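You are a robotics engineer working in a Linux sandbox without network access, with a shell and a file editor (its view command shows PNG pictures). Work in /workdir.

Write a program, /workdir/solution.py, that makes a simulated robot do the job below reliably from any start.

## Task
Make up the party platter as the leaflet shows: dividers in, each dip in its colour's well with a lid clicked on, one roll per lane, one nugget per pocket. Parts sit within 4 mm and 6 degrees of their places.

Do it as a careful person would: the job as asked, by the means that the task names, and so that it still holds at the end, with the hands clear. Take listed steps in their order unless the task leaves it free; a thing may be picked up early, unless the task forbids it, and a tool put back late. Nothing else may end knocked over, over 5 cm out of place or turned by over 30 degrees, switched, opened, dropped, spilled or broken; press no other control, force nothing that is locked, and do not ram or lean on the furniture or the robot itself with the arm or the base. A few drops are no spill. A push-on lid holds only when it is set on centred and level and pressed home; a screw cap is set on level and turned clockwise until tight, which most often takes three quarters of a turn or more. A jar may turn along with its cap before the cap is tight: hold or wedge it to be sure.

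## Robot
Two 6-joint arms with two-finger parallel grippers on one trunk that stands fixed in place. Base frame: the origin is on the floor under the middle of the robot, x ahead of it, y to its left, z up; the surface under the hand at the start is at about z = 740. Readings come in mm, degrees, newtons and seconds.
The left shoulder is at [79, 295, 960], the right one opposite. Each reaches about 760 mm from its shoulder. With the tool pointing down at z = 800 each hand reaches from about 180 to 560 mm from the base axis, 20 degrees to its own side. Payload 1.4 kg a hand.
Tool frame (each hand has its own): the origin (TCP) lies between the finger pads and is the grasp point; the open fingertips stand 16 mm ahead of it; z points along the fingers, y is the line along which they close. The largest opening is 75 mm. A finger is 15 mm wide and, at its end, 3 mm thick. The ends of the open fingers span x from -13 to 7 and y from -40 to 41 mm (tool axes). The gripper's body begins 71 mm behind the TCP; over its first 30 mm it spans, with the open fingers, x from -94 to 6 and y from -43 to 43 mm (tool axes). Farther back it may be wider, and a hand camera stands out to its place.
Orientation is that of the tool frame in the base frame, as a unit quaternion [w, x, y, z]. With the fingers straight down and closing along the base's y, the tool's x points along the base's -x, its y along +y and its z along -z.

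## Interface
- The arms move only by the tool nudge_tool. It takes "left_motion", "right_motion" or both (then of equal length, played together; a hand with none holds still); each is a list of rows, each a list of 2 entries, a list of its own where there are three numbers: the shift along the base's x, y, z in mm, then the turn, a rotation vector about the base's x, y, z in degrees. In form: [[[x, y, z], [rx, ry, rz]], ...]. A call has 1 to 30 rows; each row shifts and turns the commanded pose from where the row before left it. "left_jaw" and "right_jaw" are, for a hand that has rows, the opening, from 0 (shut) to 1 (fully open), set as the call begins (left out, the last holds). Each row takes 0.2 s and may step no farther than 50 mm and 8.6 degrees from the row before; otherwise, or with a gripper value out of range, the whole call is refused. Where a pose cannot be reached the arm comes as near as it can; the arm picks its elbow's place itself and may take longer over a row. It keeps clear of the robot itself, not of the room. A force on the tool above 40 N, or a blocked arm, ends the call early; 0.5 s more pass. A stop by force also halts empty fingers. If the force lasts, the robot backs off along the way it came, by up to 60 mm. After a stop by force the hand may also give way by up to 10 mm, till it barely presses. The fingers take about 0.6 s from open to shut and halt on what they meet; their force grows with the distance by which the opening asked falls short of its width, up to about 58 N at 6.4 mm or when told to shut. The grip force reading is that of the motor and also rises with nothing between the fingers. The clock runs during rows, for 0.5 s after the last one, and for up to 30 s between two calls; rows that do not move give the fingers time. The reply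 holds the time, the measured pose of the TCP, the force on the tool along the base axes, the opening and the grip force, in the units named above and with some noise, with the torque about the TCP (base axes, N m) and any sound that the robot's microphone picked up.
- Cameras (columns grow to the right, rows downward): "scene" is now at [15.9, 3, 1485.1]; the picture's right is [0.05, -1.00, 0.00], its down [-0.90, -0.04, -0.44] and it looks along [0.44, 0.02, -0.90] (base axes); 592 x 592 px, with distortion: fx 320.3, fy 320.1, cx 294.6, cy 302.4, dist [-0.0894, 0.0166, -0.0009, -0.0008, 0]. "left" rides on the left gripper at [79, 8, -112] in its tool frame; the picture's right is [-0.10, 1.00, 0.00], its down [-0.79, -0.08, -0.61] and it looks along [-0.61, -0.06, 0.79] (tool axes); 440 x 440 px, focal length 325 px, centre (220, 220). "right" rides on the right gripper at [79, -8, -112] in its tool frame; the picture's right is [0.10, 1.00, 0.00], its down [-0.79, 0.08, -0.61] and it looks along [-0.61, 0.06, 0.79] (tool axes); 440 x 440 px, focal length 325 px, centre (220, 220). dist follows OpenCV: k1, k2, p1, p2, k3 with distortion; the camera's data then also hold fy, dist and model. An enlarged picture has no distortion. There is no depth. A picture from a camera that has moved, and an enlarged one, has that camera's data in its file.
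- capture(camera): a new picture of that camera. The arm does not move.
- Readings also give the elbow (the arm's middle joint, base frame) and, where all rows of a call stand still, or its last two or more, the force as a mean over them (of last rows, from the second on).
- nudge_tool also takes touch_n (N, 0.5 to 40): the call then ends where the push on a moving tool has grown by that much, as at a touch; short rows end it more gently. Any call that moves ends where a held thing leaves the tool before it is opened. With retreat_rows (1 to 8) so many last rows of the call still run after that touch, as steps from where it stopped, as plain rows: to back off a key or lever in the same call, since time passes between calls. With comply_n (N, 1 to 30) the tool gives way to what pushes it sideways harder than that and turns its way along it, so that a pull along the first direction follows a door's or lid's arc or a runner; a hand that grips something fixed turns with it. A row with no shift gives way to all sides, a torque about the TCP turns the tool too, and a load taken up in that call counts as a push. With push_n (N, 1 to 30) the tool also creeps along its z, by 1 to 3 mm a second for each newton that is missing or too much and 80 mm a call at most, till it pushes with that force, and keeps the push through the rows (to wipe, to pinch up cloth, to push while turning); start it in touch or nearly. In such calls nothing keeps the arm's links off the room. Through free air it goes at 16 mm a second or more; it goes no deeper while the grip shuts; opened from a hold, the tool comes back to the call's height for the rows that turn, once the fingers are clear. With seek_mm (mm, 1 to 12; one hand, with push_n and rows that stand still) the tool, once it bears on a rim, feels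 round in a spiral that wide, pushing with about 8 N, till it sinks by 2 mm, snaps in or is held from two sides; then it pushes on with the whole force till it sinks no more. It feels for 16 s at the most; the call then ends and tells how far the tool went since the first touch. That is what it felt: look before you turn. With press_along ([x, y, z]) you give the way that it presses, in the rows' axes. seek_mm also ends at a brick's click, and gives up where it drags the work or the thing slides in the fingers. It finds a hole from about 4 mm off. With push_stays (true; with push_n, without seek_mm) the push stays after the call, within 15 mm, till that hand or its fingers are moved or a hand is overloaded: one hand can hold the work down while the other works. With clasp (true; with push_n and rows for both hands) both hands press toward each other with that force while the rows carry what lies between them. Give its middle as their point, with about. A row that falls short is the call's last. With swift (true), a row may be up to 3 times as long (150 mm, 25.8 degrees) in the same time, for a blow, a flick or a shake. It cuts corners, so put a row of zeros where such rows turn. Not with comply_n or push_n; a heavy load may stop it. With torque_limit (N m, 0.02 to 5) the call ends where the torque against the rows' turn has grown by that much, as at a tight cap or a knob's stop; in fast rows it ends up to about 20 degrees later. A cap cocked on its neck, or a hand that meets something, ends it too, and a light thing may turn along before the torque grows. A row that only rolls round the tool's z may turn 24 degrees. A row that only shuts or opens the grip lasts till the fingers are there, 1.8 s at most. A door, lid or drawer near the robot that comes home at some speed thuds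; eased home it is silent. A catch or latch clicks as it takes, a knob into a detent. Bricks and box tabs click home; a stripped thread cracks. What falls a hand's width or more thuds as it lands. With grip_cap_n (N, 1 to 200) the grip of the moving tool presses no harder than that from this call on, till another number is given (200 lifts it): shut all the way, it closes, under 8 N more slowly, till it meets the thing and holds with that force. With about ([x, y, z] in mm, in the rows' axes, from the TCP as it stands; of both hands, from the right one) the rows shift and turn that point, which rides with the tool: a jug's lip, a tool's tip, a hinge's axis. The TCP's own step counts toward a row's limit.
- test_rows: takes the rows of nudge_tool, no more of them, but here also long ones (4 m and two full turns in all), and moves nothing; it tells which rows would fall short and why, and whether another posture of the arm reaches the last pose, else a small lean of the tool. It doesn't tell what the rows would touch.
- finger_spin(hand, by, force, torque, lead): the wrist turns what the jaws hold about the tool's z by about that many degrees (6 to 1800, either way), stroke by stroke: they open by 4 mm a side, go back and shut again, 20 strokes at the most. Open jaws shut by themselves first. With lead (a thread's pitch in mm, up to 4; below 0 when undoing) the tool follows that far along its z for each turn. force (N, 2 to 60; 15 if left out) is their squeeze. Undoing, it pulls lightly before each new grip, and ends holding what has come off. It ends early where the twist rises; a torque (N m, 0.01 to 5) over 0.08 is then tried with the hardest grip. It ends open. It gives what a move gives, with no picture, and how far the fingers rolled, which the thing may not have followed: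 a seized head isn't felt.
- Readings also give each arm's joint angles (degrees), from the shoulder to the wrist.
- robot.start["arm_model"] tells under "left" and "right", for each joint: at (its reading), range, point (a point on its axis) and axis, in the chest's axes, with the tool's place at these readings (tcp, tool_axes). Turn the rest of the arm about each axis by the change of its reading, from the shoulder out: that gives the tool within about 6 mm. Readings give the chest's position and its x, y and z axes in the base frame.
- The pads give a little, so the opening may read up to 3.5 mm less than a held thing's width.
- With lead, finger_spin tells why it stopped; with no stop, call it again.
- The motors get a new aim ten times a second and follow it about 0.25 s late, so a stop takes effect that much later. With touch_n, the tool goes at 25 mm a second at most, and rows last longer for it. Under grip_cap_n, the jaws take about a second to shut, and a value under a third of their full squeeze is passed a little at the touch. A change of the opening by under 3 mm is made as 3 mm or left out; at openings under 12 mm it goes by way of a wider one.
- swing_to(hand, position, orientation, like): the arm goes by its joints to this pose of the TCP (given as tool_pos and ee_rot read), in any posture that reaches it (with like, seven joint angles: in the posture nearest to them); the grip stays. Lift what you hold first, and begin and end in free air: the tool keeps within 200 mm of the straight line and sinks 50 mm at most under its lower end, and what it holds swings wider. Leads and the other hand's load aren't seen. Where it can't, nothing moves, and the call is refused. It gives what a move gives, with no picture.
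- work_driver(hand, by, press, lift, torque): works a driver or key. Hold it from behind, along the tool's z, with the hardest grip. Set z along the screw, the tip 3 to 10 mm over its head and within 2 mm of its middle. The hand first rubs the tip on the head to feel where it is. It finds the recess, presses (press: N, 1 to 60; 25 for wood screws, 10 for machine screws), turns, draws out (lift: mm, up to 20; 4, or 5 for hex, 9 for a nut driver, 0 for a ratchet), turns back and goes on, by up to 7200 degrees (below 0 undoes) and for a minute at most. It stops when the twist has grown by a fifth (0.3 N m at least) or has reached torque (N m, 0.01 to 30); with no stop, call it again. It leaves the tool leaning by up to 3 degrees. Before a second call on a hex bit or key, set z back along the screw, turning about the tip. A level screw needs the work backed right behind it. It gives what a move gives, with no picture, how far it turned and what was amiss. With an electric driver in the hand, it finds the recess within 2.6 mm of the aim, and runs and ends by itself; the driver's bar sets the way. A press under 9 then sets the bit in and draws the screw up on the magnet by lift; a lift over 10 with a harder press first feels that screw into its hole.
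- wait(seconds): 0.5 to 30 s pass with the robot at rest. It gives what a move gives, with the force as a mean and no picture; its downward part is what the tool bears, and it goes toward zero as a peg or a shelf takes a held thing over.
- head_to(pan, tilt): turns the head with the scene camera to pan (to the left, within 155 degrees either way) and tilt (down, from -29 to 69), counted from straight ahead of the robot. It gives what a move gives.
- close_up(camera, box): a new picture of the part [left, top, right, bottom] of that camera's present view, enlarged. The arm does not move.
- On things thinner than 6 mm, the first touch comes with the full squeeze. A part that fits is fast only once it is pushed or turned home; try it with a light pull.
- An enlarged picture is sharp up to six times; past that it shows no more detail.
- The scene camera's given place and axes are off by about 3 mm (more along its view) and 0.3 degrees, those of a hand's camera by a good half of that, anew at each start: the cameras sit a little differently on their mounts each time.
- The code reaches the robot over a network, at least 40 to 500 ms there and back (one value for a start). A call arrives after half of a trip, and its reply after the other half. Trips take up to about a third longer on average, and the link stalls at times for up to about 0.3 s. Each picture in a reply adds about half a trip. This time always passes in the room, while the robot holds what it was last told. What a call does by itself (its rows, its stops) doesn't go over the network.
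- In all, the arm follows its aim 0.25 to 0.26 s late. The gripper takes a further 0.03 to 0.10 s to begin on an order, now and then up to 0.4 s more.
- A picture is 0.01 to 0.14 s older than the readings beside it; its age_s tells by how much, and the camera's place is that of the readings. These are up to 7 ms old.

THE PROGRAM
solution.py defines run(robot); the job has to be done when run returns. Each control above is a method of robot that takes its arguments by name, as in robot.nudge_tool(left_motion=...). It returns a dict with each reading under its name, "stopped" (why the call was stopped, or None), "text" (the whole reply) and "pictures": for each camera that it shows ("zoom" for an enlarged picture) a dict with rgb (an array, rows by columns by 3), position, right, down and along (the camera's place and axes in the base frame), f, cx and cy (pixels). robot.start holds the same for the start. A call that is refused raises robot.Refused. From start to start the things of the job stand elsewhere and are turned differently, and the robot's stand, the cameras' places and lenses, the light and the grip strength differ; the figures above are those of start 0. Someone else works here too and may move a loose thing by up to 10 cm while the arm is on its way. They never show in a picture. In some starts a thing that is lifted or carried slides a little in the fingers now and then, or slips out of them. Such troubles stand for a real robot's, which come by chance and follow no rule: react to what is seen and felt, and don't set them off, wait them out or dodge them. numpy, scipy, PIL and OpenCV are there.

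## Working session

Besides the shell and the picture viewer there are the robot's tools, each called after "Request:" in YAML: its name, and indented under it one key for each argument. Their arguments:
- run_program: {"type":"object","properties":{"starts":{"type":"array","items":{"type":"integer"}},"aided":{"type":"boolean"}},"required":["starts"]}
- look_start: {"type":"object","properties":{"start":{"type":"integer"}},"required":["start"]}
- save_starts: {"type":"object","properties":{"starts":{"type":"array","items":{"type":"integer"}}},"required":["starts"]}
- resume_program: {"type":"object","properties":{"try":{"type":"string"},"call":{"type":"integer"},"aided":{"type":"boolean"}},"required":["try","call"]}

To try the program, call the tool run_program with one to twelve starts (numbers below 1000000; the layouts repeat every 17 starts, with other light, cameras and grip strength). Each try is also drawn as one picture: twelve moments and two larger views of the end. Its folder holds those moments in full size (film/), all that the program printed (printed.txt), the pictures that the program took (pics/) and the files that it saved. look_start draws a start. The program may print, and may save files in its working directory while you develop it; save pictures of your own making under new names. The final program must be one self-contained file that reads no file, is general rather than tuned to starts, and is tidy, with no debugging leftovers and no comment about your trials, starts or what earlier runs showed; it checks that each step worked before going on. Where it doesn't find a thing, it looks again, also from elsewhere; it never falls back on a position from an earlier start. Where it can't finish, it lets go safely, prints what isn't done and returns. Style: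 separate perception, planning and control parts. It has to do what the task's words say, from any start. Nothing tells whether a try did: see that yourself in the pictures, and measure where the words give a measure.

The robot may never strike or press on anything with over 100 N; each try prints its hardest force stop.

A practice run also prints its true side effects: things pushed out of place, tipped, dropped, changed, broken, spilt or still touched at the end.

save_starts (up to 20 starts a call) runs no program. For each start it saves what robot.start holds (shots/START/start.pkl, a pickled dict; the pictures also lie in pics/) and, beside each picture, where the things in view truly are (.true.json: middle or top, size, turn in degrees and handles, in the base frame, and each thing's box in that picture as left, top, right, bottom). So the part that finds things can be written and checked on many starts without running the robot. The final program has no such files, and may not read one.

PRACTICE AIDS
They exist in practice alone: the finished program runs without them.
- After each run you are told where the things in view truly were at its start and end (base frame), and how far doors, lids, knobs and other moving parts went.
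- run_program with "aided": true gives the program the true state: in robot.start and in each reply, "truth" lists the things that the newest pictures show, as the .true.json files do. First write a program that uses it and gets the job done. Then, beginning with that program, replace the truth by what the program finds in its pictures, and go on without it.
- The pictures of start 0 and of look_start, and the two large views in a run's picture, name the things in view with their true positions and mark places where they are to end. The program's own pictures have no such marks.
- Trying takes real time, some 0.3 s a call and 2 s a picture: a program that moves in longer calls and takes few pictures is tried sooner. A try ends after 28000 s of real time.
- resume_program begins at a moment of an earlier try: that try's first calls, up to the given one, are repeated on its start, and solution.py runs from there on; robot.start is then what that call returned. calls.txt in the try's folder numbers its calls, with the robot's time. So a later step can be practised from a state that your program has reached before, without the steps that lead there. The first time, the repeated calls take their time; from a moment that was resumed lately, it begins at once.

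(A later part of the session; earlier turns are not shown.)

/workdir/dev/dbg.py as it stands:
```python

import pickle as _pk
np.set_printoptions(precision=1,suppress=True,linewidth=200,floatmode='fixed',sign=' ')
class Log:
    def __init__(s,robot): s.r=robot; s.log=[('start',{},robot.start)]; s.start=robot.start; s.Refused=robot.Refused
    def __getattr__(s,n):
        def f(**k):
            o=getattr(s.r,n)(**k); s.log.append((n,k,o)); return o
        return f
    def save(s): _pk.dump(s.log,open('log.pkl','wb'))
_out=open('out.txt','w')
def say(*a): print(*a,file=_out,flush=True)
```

```bash
cd /workdir && wc -l src/* && cat build.sh && cat src/10_geometry* src/20_robot* src/30_parts*
```

```text
  136 src/10_geometry.py
  115 src/20_robot.py
  111 src/30_parts.py
  257 src/40_views.py
  156 src/50_platter.py
  134 src/55_sight.py
   31 src/57_furniture.py
  206 src/60_table.py
   43 src/65_cameras.py
  144 src/70_room.py
  192 src/75_moves.py
  126 src/80_arm.py
  196 src/85_handling.py
  182 src/90_job.py
 2029 total
#!/bin/bash
# build.sh -> lib.py (all of src) ; build.sh dev/x.py -> solution.py = lib + dev/dbg.py + x ; build.sh final -> solution.py = lib
cd /workdir; cat src/*.py > lib.py
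if [ "$1" = final ]; then cp lib.py solution.py; elif [ -n "$1" ]; then cat lib.py dev/dbg.py "$@" > solution.py; fi
"""Makes up the party platter: dividers, dips, lids, rolls and nuggets, in the leaflet's order.

Lengths are in mm and angles in degrees. A pose is a 4 x 4 matrix; a small change of a pose is six
numbers, a shift and a rotation vector along the base's axes, about the pose's own origin. Most
functions of a pose also take a stack of poses.
"""
import copy
import itertools
from dataclasses import dataclass, replace

import cv2
import numpy as np
from scipy.optimize import linprog

# ======================================================================================
# Geometry
# ======================================================================================

UP = np.array([0.0, 0.0, 1.0])
DEG = np.pi / 180


def rot(vector):
    return cv2.Rodrigues(np.asarray(vector, float) * DEG)[0]


def rotvec(R):
    return cv2.Rodrigues(np.ascontiguousarray(R))[0].ravel() / DEG


def about_axis(axis, angle):
    angle = np.asarray(angle, float) * DEG
    i, j = (axis + 1) % 3, (axis + 2) % 3
    R = np.zeros(angle.shape + (3, 3))
    R[..., axis, axis] = 1
    R[..., i, i] = R[..., j, j] = np.cos(angle)
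    R[..., j, i], R[..., i, j] = np.sin(angle), -np.sin(angle)
    return R


def rx(angle):
    return about_axis(0, angle)


def ry(angle):
    return about_axis(1, angle)


def rz(angle):
    return about_axis(2, angle)


def frame(position=(0, 0, 0), R=np.eye(3)):
    T = np.zeros(np.broadcast_shapes(np.shape(position)[:-1], R.shape[:-2]) + (4, 4))
    T[..., :3, :3], T[..., :3, 3], T[..., 3, 3] = R, position, 1
    return T


def inverse(T):
    return frame(-T[:3, :3].T @ T[:3, 3], T[:3, :3].T)


def apply(T, points):
    points = np.asarray(points, float) @ np.swapaxes(T[..., :3, :3], -1, -2)
    return points + (T[:3, 3] if T.ndim == 2 else T[..., None, :3, 3])


def shifted(T, shift):
    return frame(T[..., :3, 3] + shift, T[..., :3, :3])


def changed(T, change):
    return frame(T[:3, 3] + change[:3], rot(change[3:]) @ T[:3, :3])


def difference(A, B):
    """The change that takes pose B to pose A."""
    return np.r_[A[:3, 3] - B[:3, 3], rotvec(A[:3, :3] @ B[:3, :3].T)]


def lever(arm):
    """Turns a change about one point into the same change about a point `arm` farther on."""
    A = np.eye(6)
    A[:3, 3:] = np.cross(np.eye(3), arm).T * DEG
    return A


def norm(v):
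    return float(np.linalg.norm(v))


def unit(v):
    return v / np.maximum(np.linalg.norm(v, axis=-1, keepdims=True), 1e-9)


def wrap(angle, period=360.0):
    return (angle + period / 2) % period - period / 2


def heading(T):
    return float(np.arctan2(T[1, 0], T[0, 0]) / DEG)


def slant(T):
    return float(np.arccos(np.clip(T[2, 2], -1, 1)) / DEG)


def circle(count):
    a = np.arange(count) * 2 * np.pi / count
    return np.c_[np.cos(a), np.sin(a), 0 * a]


def box(low, high):
    return np.array(list(itertools.product(*zip(low, high))), float)


def block(half):
    return box(-np.asarray(half), half)


def combinations(*choices):
    """Every way to take one of each list, as one array for each list."""
    return np.array(list(itertools.product(*choices)), float).T


def surface(low, high, step):
    """Points on the faces of a box."""
    axes = [np.linspace(a, b, int((b - a) / step) + 2) for a, b in zip(low, high)]
    points = combinations(*axes).T
    return points[((points == low) | (points == high)).any(1)]


def ramp(value, start, end):
    return np.clip((value - start) / (end - start), 0, 1)


# ======================================================================================
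# The robot's build
# ======================================================================================

SIDE = {"left": -1, "right": 1}
JOINT_LOW = np.array([-148.0, -88, 32, -87, 4, -116])
JOINT_HIGH = np.array([173.0, 118, 170, 87, 176, 116])
UPPER_ARM, FOREARM, WRIST_LINK = 264.0, np.array([-60.0, 0, 245]), 74.0
WRIST_TO_TCP = np.array([44.0, 0, 166.25])
FULL_GAP = 75.0
FINGER_TIP = 16.0

# A finger as the hand's camera sees it; y counts outward from the pad.
FINGER_OUTLINE = np.array([[5.5, 0.6, 15.6], [8.8, 1.7, 11.3], [8.5, 4.4, -4.6], [8.3, 12.8, -29.7],
                           [9.4, 22, -53], [8.2, 24, -64.8], [-60, 3, -70], [-41.2, 2, -25.2],
                           [-15.5, 0.7, 2.4], [-6.8, 0.8, 14]])
PLATE_LOW, PLATE_HIGH = np.array([-110.0, -430, 796]), np.array([160.0, 430, 857])   # the arms stand on it


def shoulder(hand):
    return np.array([60.0, -300.0 * SIDE[hand], 960.0])


def pointing(yaw=0.0, tilt=0.0, lean=0.0):
    """Fingers down, tilted away from the camera's side and leaning along the closing line."""
    return rz(yaw) @ rx(lean) @ ry(180 - tilt)


def camera_mount(hand):
    s = -SIDE[hand]
    axes = np.array([[-0.0975 * s, 0.9952, 0], [-0.7872, -0.077 * s, -0.6119], [-0.609, -0.0598 * s, 0.7909]])
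    return frame([79, 7.7 * s, -112.5], rot(rotvec(axes.T)))


def chain(hand, q):
    """The joints' origins from the shoulder to the wrist, and the tool's pose."""
    s, q = SIDE[hand], np.moveaxis(q, -1, 0)
    R = rz(s * q[0])
    points = [shoulder(hand) + R @ [20, 0, 0]]
    for angle, link in zip(q[1:4], (UPPER_ARM * UP, FOREARM, WRIST_LINK * UP)):
        R = R @ ry(angle)
        points.append(points[-1] + R @ link)
    R = R @ rx(s * (q[4] - 90)) @ rz(s * q[5])
    return np.array(points), frame(points[-1] + R @ WRIST_TO_TCP, R)


def forward(hand, q):
    return chain(hand, q)[1]


def solve_joints(hand, T):
    """Joint angles for one tool pose or a stack of them; NaN where the arm is too short."""
    s = SIDE[hand]
    R = T[..., :3, :3]
    w = T[..., :3, 3] - R @ WRIST_TO_TCP - shoulder(hand)
    azimuth = np.arctan2(w[..., 1], w[..., 0])
    c, n = np.cos(azimuth)[..., None], np.sin(azimuth)[..., None]
    ahead, across = c * R[..., 0, :] + n * R[..., 1, :], c * R[..., 1, :] - n * R[..., 0, :]
    pitch = np.arctan2(ahead[..., 2], R[..., 2, 2]) % (2 * np.pi)
    r = np.hypot(w[..., 0], w[..., 1]) - 20 - WRIST_LINK * np.sin(pitch)
    z = w[..., 2] - WRIST_LINK * np.cos(pitch)
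    length = norm(FOREARM)
    cosine = (r * r + z * z - UPPER_ARM ** 2 - length ** 2) / (2 * UPPER_ARM * length)
    bend = np.arccos(np.where(abs(cosine) <= 1, cosine, np.nan))
    q2 = np.arctan2(r, z) - np.arctan2(length * np.sin(bend), UPPER_ARM + length * np.cos(bend))
    q3 = bend + np.arctan2(-FOREARM[0], FOREARM[2])
    q5 = np.pi / 2 - s * np.arcsin(np.clip(across[..., 2], -1, 1))
    q6 = s * np.arctan2(across[..., 0], across[..., 1])
    return np.stack([s * azimuth, q2, q3, pitch - q2 - q3, q5, q6], -1) / DEG


def droop(hand, q):
    """How far the hand's weight bends each joint beyond its reading."""
    points, tool = chain(hand, q)
    weight_at = points[-1] + tool[:3, :3] @ [5, 0, 55]
    levers = (weight_at - points[:3]) @ rz(SIDE[hand] * q[0])[:, 0]
    return np.r_[0, levers * [0.0017, -0.0023, 0.0097] + [-0.14, 0.89, -0.17], 0, 0]


class ArmModel:
    """Links an arm's readings to its true pose, given its twelve errors.

    These are an offset on each joint, a shift of the arm as a whole and a shift of its camera.
    The readings are trimmed so that the joints' offsets do not move the tool straight ahead of
    the shoulder.
    """
    DOUBT = [0.3] * 3 + [2.1] * 3 + [0.7] * 3 + [1.4] * 3

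    def __init__(self, hand, errors):
        self.hand, self.offsets = hand, errors[:6]
        ahead = frame(shoulder(hand) + [340, 0, -160], pointing())
        trim = ahead[:3, 3] - forward(hand, solve_joints(hand, ahead) + self.offsets)[:3, 3]
        root = shoulder(hand) + trim + errors[6:9] + [0.1, 0.5 * SIDE[hand], -2.9]
        self.base = frame(root, ry(-1.0)) @ frame(-shoulder(hand))
        self.mount = shifted(camera_mount(hand), errors[9:])

    def true_pose(self, read):
        q = read + self.offsets
        return self.base @ forward(self.hand, q + droop(self.hand, q))

    def rough_pose(self, q):
        return self.base @ forward(self.hand, q + self.offsets)

    def rough_joints(self, true):
        """The readings at a true pose, but for the droop."""
        return solve_joints(self.hand, inverse(self.base) @ true) - self.offsets

    def joints(self, true):
        q = self.rough_joints(true)
        if np.isnan(q).any():
            return q
        bent = q + self.offsets
        return q - droop(self.hand, bent - droop(self.hand, bent))


# ======================================================================================
# The platter and its parts
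# ======================================================================================

TABLE = 740.0
BOARD, BOARD_HALF = 8.0, np.array([172.5, 128.0])
LEAFLET = np.array([(x, y, z) for y in (-210, 210) for x, z in ((0, 0), (150, 262), (190, 0))], float)

# The platter's frame lies on the table under its middle, with y toward the lanes.
PLATTER_HALF = np.array([125.1, 170.0])
FLOOR, RIB_TOP, RING_TOP, RIM_TOP = 6.0, 11.2, 16.4, 26.6
RING_INNER, RING_OUTER = 22.45, 33.95
WELLS = [(x, 0.0) for x in (78.0, 0.0, -78.0)]
SLOTS = [(0.0, 42.4), (0.0, -42.4)]
LANE_PITCH, RIB_SPAN = 39.45, (62.2, 149.5)
LANES = [(k * LANE_PITCH, 106.0) for k in (2.5, 1.5, 0.5, -0.5, -1.5, -2.5)]
POCKETS = [(x, y) for y in (-136.0, -78.0) for x in (78.0, 0.0, -78.0)]
POCKET_HALF = np.array([31.5, 24.5])


def platter_relief(points):
    """The platter's height at points of its own frame."""
    x, y = points[..., 0], points[..., 1]
    rim = outside_box(points, PLATTER_HALF)
    low_walls = (abs(wrap(x, LANE_PITCH)) < 1.7) & (y > RIB_SPAN[0]) & (y < RIB_SPAN[1])
    high_walls = abs(abs(y) - SLOTS[0][1]) < 6
    for pocket in POCKETS:
        low_walls |= abs(outside_box(points[..., :2] - pocket, POCKET_HALF)) < 1.7
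    for well in WELLS:
        high_walls |= abs(np.hypot(x - well[0], y - well[1]) - (RING_INNER + RING_OUTER) / 2) < 6
    return np.select([rim > 0, rim > -3.2, high_walls, low_walls], [0, RIM_TOP, RING_TOP, RIB_TOP], FLOOR)


@dataclass(frozen=True, eq=False)
class Kind:
    """A sort of part. Its frame lies in its middle, with x along its length and z up."""
    name: str
    count: int
    half: np.ndarray
    hull: np.ndarray
    sole: tuple                # half the length and half the width of what it stands on
    grip_force: float
    entry: float               # how high above its place it meets the place's walls
    round: bool = False
    food: bool = False
    give: float = 0.0          # by how much a soft one is squeezed in place of a full closing


def lathe(*rings):
    return np.vstack([circle(16) * radius + UP * z for radius, z in rings])


def roll_hull():
    section = circle(16)[:, :2]
    section = section / (abs(section) ** 2.4).sum(1, keepdims=True) ** (1 / 2.4) * [14.2, 11.4]
    return np.vstack([np.c_[np.full(16, x), section * size]
                      for x, size in ((-49.8, 0.75), (-45.3, 1), (45.3, 1), (49.8, 0.75))])


NUGGET_HULL = np.array([
    [4, 0, 11], [-5.5, 3.5, 11], [1, -7, 10.5], [6.5, 6, 9.5], [-12.5, -1.5, 10.5], [12, -5.5, 10],
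    [-4, 10, 8.5], [15, 4, 7.5], [7.5, -12.5, 8], [6, 12.5, 6], [-16, -7, 6], [0, -16, 5], [16.5, 11, 3],
    [-21, 1, 3.5], [18, -14.5, 3.5], [-2, 18, 3], [-18, -15, -0.5], [5, -17.5, 3.5], [10.5, 15.5, 2],
    [24.5, -8, 2], [-10.5, 16, 0.5], [21.5, 12, -2], [-23, 2.5, -1.5], [5, 18, 0], [-21.5, -12.5, -2],
    [-24, -0.5, -1], [23.5, -11, -4.5], [-4.5, 17.5, -4.5], [-16, -15, -6.5], [23.5, 6.5, -5.5],
    [5.5, -17.5, -5], [-23, -6.5, -7], [24, -8.5, -7], [-7.5, 16, -8], [-3.5, -15.5, -8.5], [21.5, 14, -8],
    [-23.5, 3, -7], [15, -15, -7], [16, -6.5, -9], [-7, -12, -11], [-13, 3.5, -10], [3, 8, -10.5],
    [7, -1, -11], [-2.5, 2.5, -11]])

DIVIDER = Kind("divider", 2, np.array([120, 2, 19.0]), block([120, 2, 19]), (120, 2), 45, 21)
CUP = Kind("dip", 3, np.array([25.5, 25.5, 16]), lathe((20, -16), (25.5, 16)), (20, 20), 10, 10.5, round=True)
LID = Kind("lid", 3, np.array([28.7, 28.7, 4.4]), lathe((28.7, -4.4), (28.7, 4.4)), (28, 28), 10, 6, round=True)
ROLL = Kind("roll", 6, np.array([50.3, 14.3, 11.5]), roll_hull(), (47, 5), 4.5, 9, food=True, give=4.5)
NUGGET = Kind("nugget", 6, np.array([24.3, 17.8, 11]), NUGGET_HULL, (15, 11), 4.5, 7, food=True)
SAUCE_RADIUS, SAUCE_LEVEL = 23.3, 11.0
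LID_INNER, LID_OVERLAP = 26.1, 6.0
CLIP_RAIL = box((-110, -8, -19), (110, 8, -6))     # holds the clips in which a divider stands at first

LEAFLET_STEPS = [(DIVIDER, SLOTS), (CUP, WELLS), (LID, WELLS), (ROLL, LANES), (NUGGET, POCKETS)]


@dataclass(eq=False)
class Part:
    kind: Kind
    pose: np.ndarray
    hue: float = 0.0           # of a dip's sauce

    @property
    def centre(self):
        return self.pose[:3, 3]

    @property
    def corners(self):
        return apply(self.pose, self.kind.hull)


@dataclass(eq=False)
class Place:
    """Where the leaflet wants a part, in the platter's frame."""
    kind: Kind
    pose: np.ndarray
    hue: float = 0.0           # of a well's ring
    clicked: bool = False      # of the lid at this place
    tries: int = 0

    @classmethod
    def at(cls, kind, spot):
        foot = FLOOR + (2 * CUP.half[2] - LID_OVERLAP if kind is LID else 0)
        return cls(kind, frame((*spot, foot + kind.half[2]), rz(90 if kind is ROLL else 0)))
```

```bash
cd /workdir && cat src/80_arm* src/85_handling*
```

```text
# ======================================================================================
# Control: one arm
# ======================================================================================

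class Setback(Exception):
    """A step did not go as planned; the job looks again and tries anew."""


class Arm:
    """Moves one arm to true poses, making up for its errors and for the friction in its joints."""
    STILL = [[0.0, 0.0, 0.0], [0.0, 0.0, 0.0]]
    FRICTION = np.array([0.1, 0.3, 0.1, 0.14, 0.15, 0.14])     # how far a joint's aim leads it while it turns
    CHANCE = np.array([0.3, 0.2, 0.55, 0.55, 0.3, 0.3])        # the share of a joint's miss that will not recur
    JAMMED = 4.0

    def __init__(self, robot, hand, calibration):
        self.robot, self.hand, self.calibration = robot, hand, calibration
        self.reply, self.lead, self.heard = robot.start, np.zeros(6), ""

    @property
    def model(self):
        return self.calibration.arm(self.hand)

    @property
    def joints(self):
        """The joints' readings, refined by that of the tool's position, which is finer."""
        q = np.delete(self.reply[self.hand + "_joint angles"], 2)
        tool, *nudged = forward(self.hand, q + np.vstack([np.zeros(6), np.eye(6) / 10]))[:, :3, 3]
        J = (nudged - tool).T * 10
        return q + J.T @ np.linalg.solve(J @ J.T + 2 * np.eye(3), self.reply[self.hand + "_tool_pos"] - tool)

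    @property
    def pose(self):
        return self.model.true_pose(self.joints)

    @property
    def gap(self):
        return float(self.reply[self.hand + "_finger_gap"])

    def call(self, rows, **options):
        try:
            self.reply = self.robot.nudge_tool(**{self.hand + "_motion": rows}, **options)
        except self.robot.Refused as refusal:
            raise Setback(f"a move of the {self.hand} arm was refused: {refusal}") from refusal
        self.heard += str(self.reply.get("heard") or "")

    def send(self, rows, gap=None, **options):
        if gap is not None:
            options[self.hand + "_jaw"] = float(np.clip(gap / FULL_GAP, 0, 1))
        for first in range(0, len(rows), 30):
            self.call(rows[first:first + 30], **options)
            if self.reply["stopped"] or "out of reach" in self.reply["text"]:
                self.lead = np.zeros(6)
                raise Setback(f"the {self.hand} arm was stopped: {self.reply['stopped'] or 'out of reach'}")

    def follow(self, path, speed, gap=None, rest=2):
        """Takes the arm through a list of joint angles, at most `speed` mm in a row, and lets it come to rest."""
        if np.isnan(path).any():
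            raise Setback(f"the {self.hand} arm does not reach")
        q, lead = self.joints, self.lead
        aims = [q + lead]
        for target in path:
            lead = lead + ramp(abs(target - q), 0.03, 0.15) * (self.FRICTION * np.sign(target - q) - lead)
            aims += [q + lead] * (len(aims) == 1 and len(path) > 1) + [target + lead]
            q = target
        poses = [forward(self.hand, aims[0])]
        for a, b in zip(aims, aims[1:]):
            shift, turn = np.linalg.norm(difference(forward(self.hand, b), poses[-1]).reshape(2, 3), axis=1)
            count = int(max(shift, turn * 3, turn * speed / 7, abs(b - a)[2] * 7) / speed) + 1
            poses += list(forward(self.hand, np.linspace(a, b, count + 1)[1:]))
        rows = [difference(b, a).reshape(2, 3).tolist() for a, b in zip(poses, poses[1:])]
        self.send(rows + [self.STILL] * rest, gap)
        self.lead = lead + self.CHANCE * np.clip(q - self.joints, -1.5, 1.5)

    def line_to(self, goal):
        """The joint angles along a straight line to a pose."""
        model, here = self.model, self.pose
        way = difference(goal, here)
        count = int(max(norm(way[:3]) / 6, norm(way[3:]) / 2)) + 1
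        return np.array([model.joints(changed(here, way * k / count)) for k in range(1, count + 1)])

    def glide(self, goal, speed=7.0, rest=2):
        self.follow(self.line_to(goal), speed, rest=rest)

    def above(self, goal, way=UP):
        return float((self.pose - goal)[:3, 3] @ way)

    def back_off(self, goal, rest=2):
        """Rises to a pose, even if the command has sunk far beyond what the tool was pressing on."""
        for _ in range(5):
            self.glide(goal, rest=rest)
            if self.above(goal) > -8:
                break

    def come_down(self, goal, way, entry, points, tolerance):
        """Comes down on a pose in stages, each of which makes up for the miss of the one before.

        It passes the height `entry` only once some points of the tool are in line within a tolerance,
        and it stops where the tool is held up. Tells whether it got there.
        """
        for height in (15, 9, 5.5, 3.5, 3, 2.5, 2.5, 2.5, 2.5):
            self.glide(shifted(goal, way * (entry + height)), 7 if height > 10 else 3)
            off = np.cross(apply(self.pose, points) - apply(goal, points), way)
            if height < 4 and np.linalg.norm(off, axis=1).max() < tolerance:
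                break
        for height in np.linspace(entry, 0, int(entry / 7) + 3)[1:]:
            for _ in range(2):
                self.glide(shifted(goal, way * height), 3)
                if self.above(goal, way) < height + (self.JAMMED if height else 1.5):
                    break
            if self.above(goal, way) > height + self.JAMMED:
                return False
        return True

    def set_gap(self, gap, force=200):
        self.send([self.STILL] * (6 if gap < self.gap else 3), gap, grip_cap_n=force)

    def push_down(self, force, **options):
        self.call([self.STILL] * 10, push_n=force, press_along=[0, 0, -1], **options)
        self.lead = np.zeros(6)

    def feel_in(self):
        """Feels round for the opening on whose rim the load stands."""
        self.push_down(9, seek_mm=3.5)


# ======================================================================================
# Control: taking, putting and pressing
# ======================================================================================

PARKED = np.array([-42.0, -8, 97, 72, 90, 0])


@dataclass
class Load:
    """A part in a hand."""
    move: Move
    held: np.ndarray           # the part in the tool's frame
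    origin: np.ndarray         # where it was taken from
    gap: float
    goal: np.ndarray           # in the frame of the platter, if it lies on that
    attempts: int = 0


class Hands:
    """Carries out single moves, one arm at a time, and checks each against the cameras and the readings."""
    SETTLE = 6                 # rows that it takes a hand to stand quite still

    def __init__(self, arms, table, cameras):
        self.arms, self.table, self.cameras = arms, table, cameras
        self.load = None

    # ---- through free air

    def outline(self, arm, gap):
        """Points of a hand and of what it holds, in the tool's frame."""
        points = hand_points(gap, gap)
        if self.load and self.load.move.hand == arm.hand:
            half = self.load.move.part.kind.half
            points = np.vstack([points, apply(self.load.held, surface(-half, half, 20))])
        return points

    def rise(self, arm):
        """Lifts a hand clear of the table; an arm that is nearly straight also draws it in."""
        tool = arm.pose
        lowest = apply(tool, self.outline(arm, arm.gap))[:, 2].min()
        if lowest < CARRY_HEIGHT - 12:
            inward = unit((shoulder(arm.hand) - tool[:3, 3]) * [1, 1, 0])
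            lines = [arm.line_to(shifted(hovering(tool, lowest), inward * pull)) for pull in (0, 15, 40)]
            arm.follow(next((line for line in lines if line[:, 2].min() > min(JOINT_LOW[2], arm.joints[2] - 1)), lines[-1]), 7)

    def go(self, arm, q, gap=None):
        self.rise(arm)
        room = Room(self.table, without=self.load.move.part if self.load else None)
        widest = max(arm.gap, gap or 0)
        for stops in ([q], [PARKED * [0.3, 1, 1, 1, 1, 1], q]):
            legs = [route(arm.model, room, start, end, self.outline(arm, widest), widest)
                    for start, end in zip([arm.joints, *stops], stops)]
            if all(leg is not None for leg in legs):
                return arm.follow(np.vstack(legs), 25 if self.load else 35, gap, self.SETTLE)
        raise Setback(f"the {arm.hand} arm finds no free way")

    def park(self, arm):
        if abs(arm.joints - PARKED).max() > 4:
            self.go(arm, PARKED)

    def travel(self, arm, tool, gap=None):
        for other in self.arms.values():
            if other is not arm:
                self.park(other)
        q = arm.model.joints(tool)
        if np.isnan(q).any():
            raise Setback(f"the {arm.hand} arm does not reach")
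        self.go(arm, q, gap)

    def look_at(self, arm, target, yaw, tilt=0.0, distance=280.0):
        """A view of a point from the hand's camera, if the arm finds a pose for it."""
        tool = lookout(arm.model, Room(self.table), target, yaw, tilt, distance)
        if tool is not None:
            self.travel(arm, tool, FULL_GAP)
            return self.cameras.capture(arm.hand)

    # ---- taking

    def approach(self, move):
        """Brings the hand over a part and looks at it and its neighbours; tells whether it lies as thought."""
        arm, part, before = self.arms[move.hand], move.part, move.part.pose
        self.travel(arm, hovering(part.pose @ move.grip, part.corners[:, 2].min()), move.pick_gap)
        view = self.cameras.capture(arm.hand)
        if self.table.on_platter(part.pose):
            self.table.sight(view)
        fit = self.table.locate(part, [view], 9)
        if not convincing(part.kind, fit, 0.2):
            raise Setback(f"the {part.kind.name} is not where it was")
        part.pose = fit.pose
        doubtful = self.table.review([view], self.table.around(part, 110))
        if doubtful and self.table.review([self.cameras.close_up(part.centre + block([130, 130, 0]))], doubtful):
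            raise Setback(f"something near the {part.kind.name} has been moved")
        return norm(difference(part.pose, before)[3:]) < 25

    def take(self, move):
        arm, part, kind = self.arms[move.hand], move.part, move.part.kind
        tool, tips = part.pose @ move.grip, [[0, 0, FINGER_TIP]]
        above = hovering(tool, part.corners[:, 2].min())
        if abs(arm.gap - move.pick_gap) > 2:
            arm.set_gap(move.pick_gap)
        entry = part.corners[:, 2].max() - apply(tool, tips)[0, 2]
        if not arm.come_down(tool, way_out(tool), entry, tips, min((move.pick_gap - move.width) / 2 - 1, 2)):
            raise Setback(f"the fingers do not get down beside the {kind.name}")
        arm.set_gap(move.width - kind.give if kind.give else 0, kind.grip_force)
        if not max(move.width - 8, 1.2) < arm.gap < move.width + 3:
            arm.set_gap(move.pick_gap)
            raise Setback(f"the fingers missed the {kind.name}")
        planned = inverse(move.grip)
        slid = difference(inverse(arm.pose) @ part.pose, planned) * [1, 0, 1, 0, 1, 0]
        goal = inverse(self.table.platter) @ move.goal if self.table.on_platter(move.goal) else None
        self.load = Load(move, changed(planned, slid), arm.pose @ changed(planned, slid), arm.gap, goal)
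        arm.glide(shifted(arm.pose, (above - tool)[:3, 3]))

    def weigh_up_load(self, views):
        """Measures how the load lies in the hand; tells whether it is still there."""
        load, part, arm = self.load, self.load.move.part, self.arms[self.load.move.hand]
        tool = views[0].pose @ inverse(arm.model.mount)
        part.pose, kind = tool @ load.held, part.kind
        axes = np.kron(np.eye(2), tool[:3, :3])
        shape = squashed(kind, load.held[1, :3], load.move.width - arm.gap) if kind.give else kind
        fit = fit_part(shape, [(view, self.table.hiding(view, part)) for view in views], part.pose,
                       axes @ IN_HAND[kind] @ axes.T, reach=7)
        if convincing(kind, fit, 0.3):
            part.pose = fit.pose
        load.held = inverse(arm.pose) @ part.pose
        return arm.gap > max(load.gap - 8, 1.2) and (convincing(kind, fit, 0.3) or not kind.give)

    # ---- putting

    def look_before_putting(self, on_platter):
        part, arm = self.load.move.part, self.arms[self.load.move.hand]
        part.pose = arm.pose @ self.load.held
        views = [self.cameras.capture(arm.hand)]
        if on_platter:
            seen = self.table.sight(views[0])
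            if not seen or part.kind is DIVIDER:
                views.append(self.cameras.platter())
                if not self.table.sight(views[1]) and not seen:
                    raise Setback("the platter is not where it was")
        if not self.weigh_up_load(views):
            raise Setback(f"the {part.kind.name} slipped out")

    def put(self, goal):
        """Sets the load down at a pose and draws the hand back."""
        load, part, arm = self.load, self.load.move.part, self.arms[self.load.move.hand]
        kind, relative = part.kind, inverse(self.table.platter) @ goal
        on_platter, foot = self.table.on_platter(goal), goal[2, 3] - part.kind.half[2]
        self.travel(arm, hovering(goal @ inverse(load.held), foot))
        for _ in range(4):
            self.look_before_putting(on_platter)
            goal = self.table.platter @ relative if on_platter else goal
            tool = goal @ inverse(load.held)
            ends = apply(load.held, [(x * kind.half[0] * (not kind.round), 0, 0) for x in (-1, 1)])
            if not arm.come_down(tool, way_out(tool), kind.entry, ends, 0.9 if kind is DIVIDER else 1.3) and kind is DIVIDER:
                arm.feel_in()
            self.table.calibration.loosen_platter(0.25, 0.06)
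            if arm.above(tool) < arm.JAMMED + 3 * kind.food:
                break
            arm.glide(hovering(tool, foot), rest=self.SETTLE)
        else:
            raise Setback(f"the {kind.name} does not go in")
        part.pose = arm.pose @ load.held
        arm.set_gap(max(load.move.release_gap, arm.gap + 6))
        self.load = None
        arm.glide(shifted(arm.pose, (hovering(tool, foot) - tool)[:3, 3]), rest=self.SETTLE)

    def check_put(self, move):
        """Sees where a part has come to rest."""
        arm, part, table = self.arms[move.hand], move.part, self.table
        views = [self.cameras.capture(arm.hand)] + [self.cameras.platter() for _ in range(part.kind is DIVIDER)]
        views = [view for view in views if not table.on_platter(part.pose) or table.sight(view)]
        fit = table.locate(part, views)
        if not convincing(part.kind, fit, 0.2):
            raise Setback(f"the {part.kind.name} is not where it was put")
        part.pose = fit.pose

    def press(self, lid, hand, tool):
        """Presses a lid home with shut fingertips; tells whether it clicked."""
        arm, above = self.arms[hand], hovering(tool, lid.centre[2])
        self.travel(arm, above, 0)
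        arm.heard = ""
        arm.come_down(shifted(tool, UP), UP, 2, [[0, 0, FINGER_TIP]], 2)
        for force in (12, 22, 30):
            if not arm.heard:
                arm.push_down(force)
        arm.glide(above)
        self.table.calibration.loosen_platter(0.25, 0.06)
        return "snap" in arm.heard or "click" in arm.heard

    def check_load(self):
        """Forgets a load that is no longer in the hand."""
        if self.load and not self.weigh_up_load([self.cameras.capture(self.load.move.hand)]):
            self.table.forget([self.load.move.part])
            self.load = None
```

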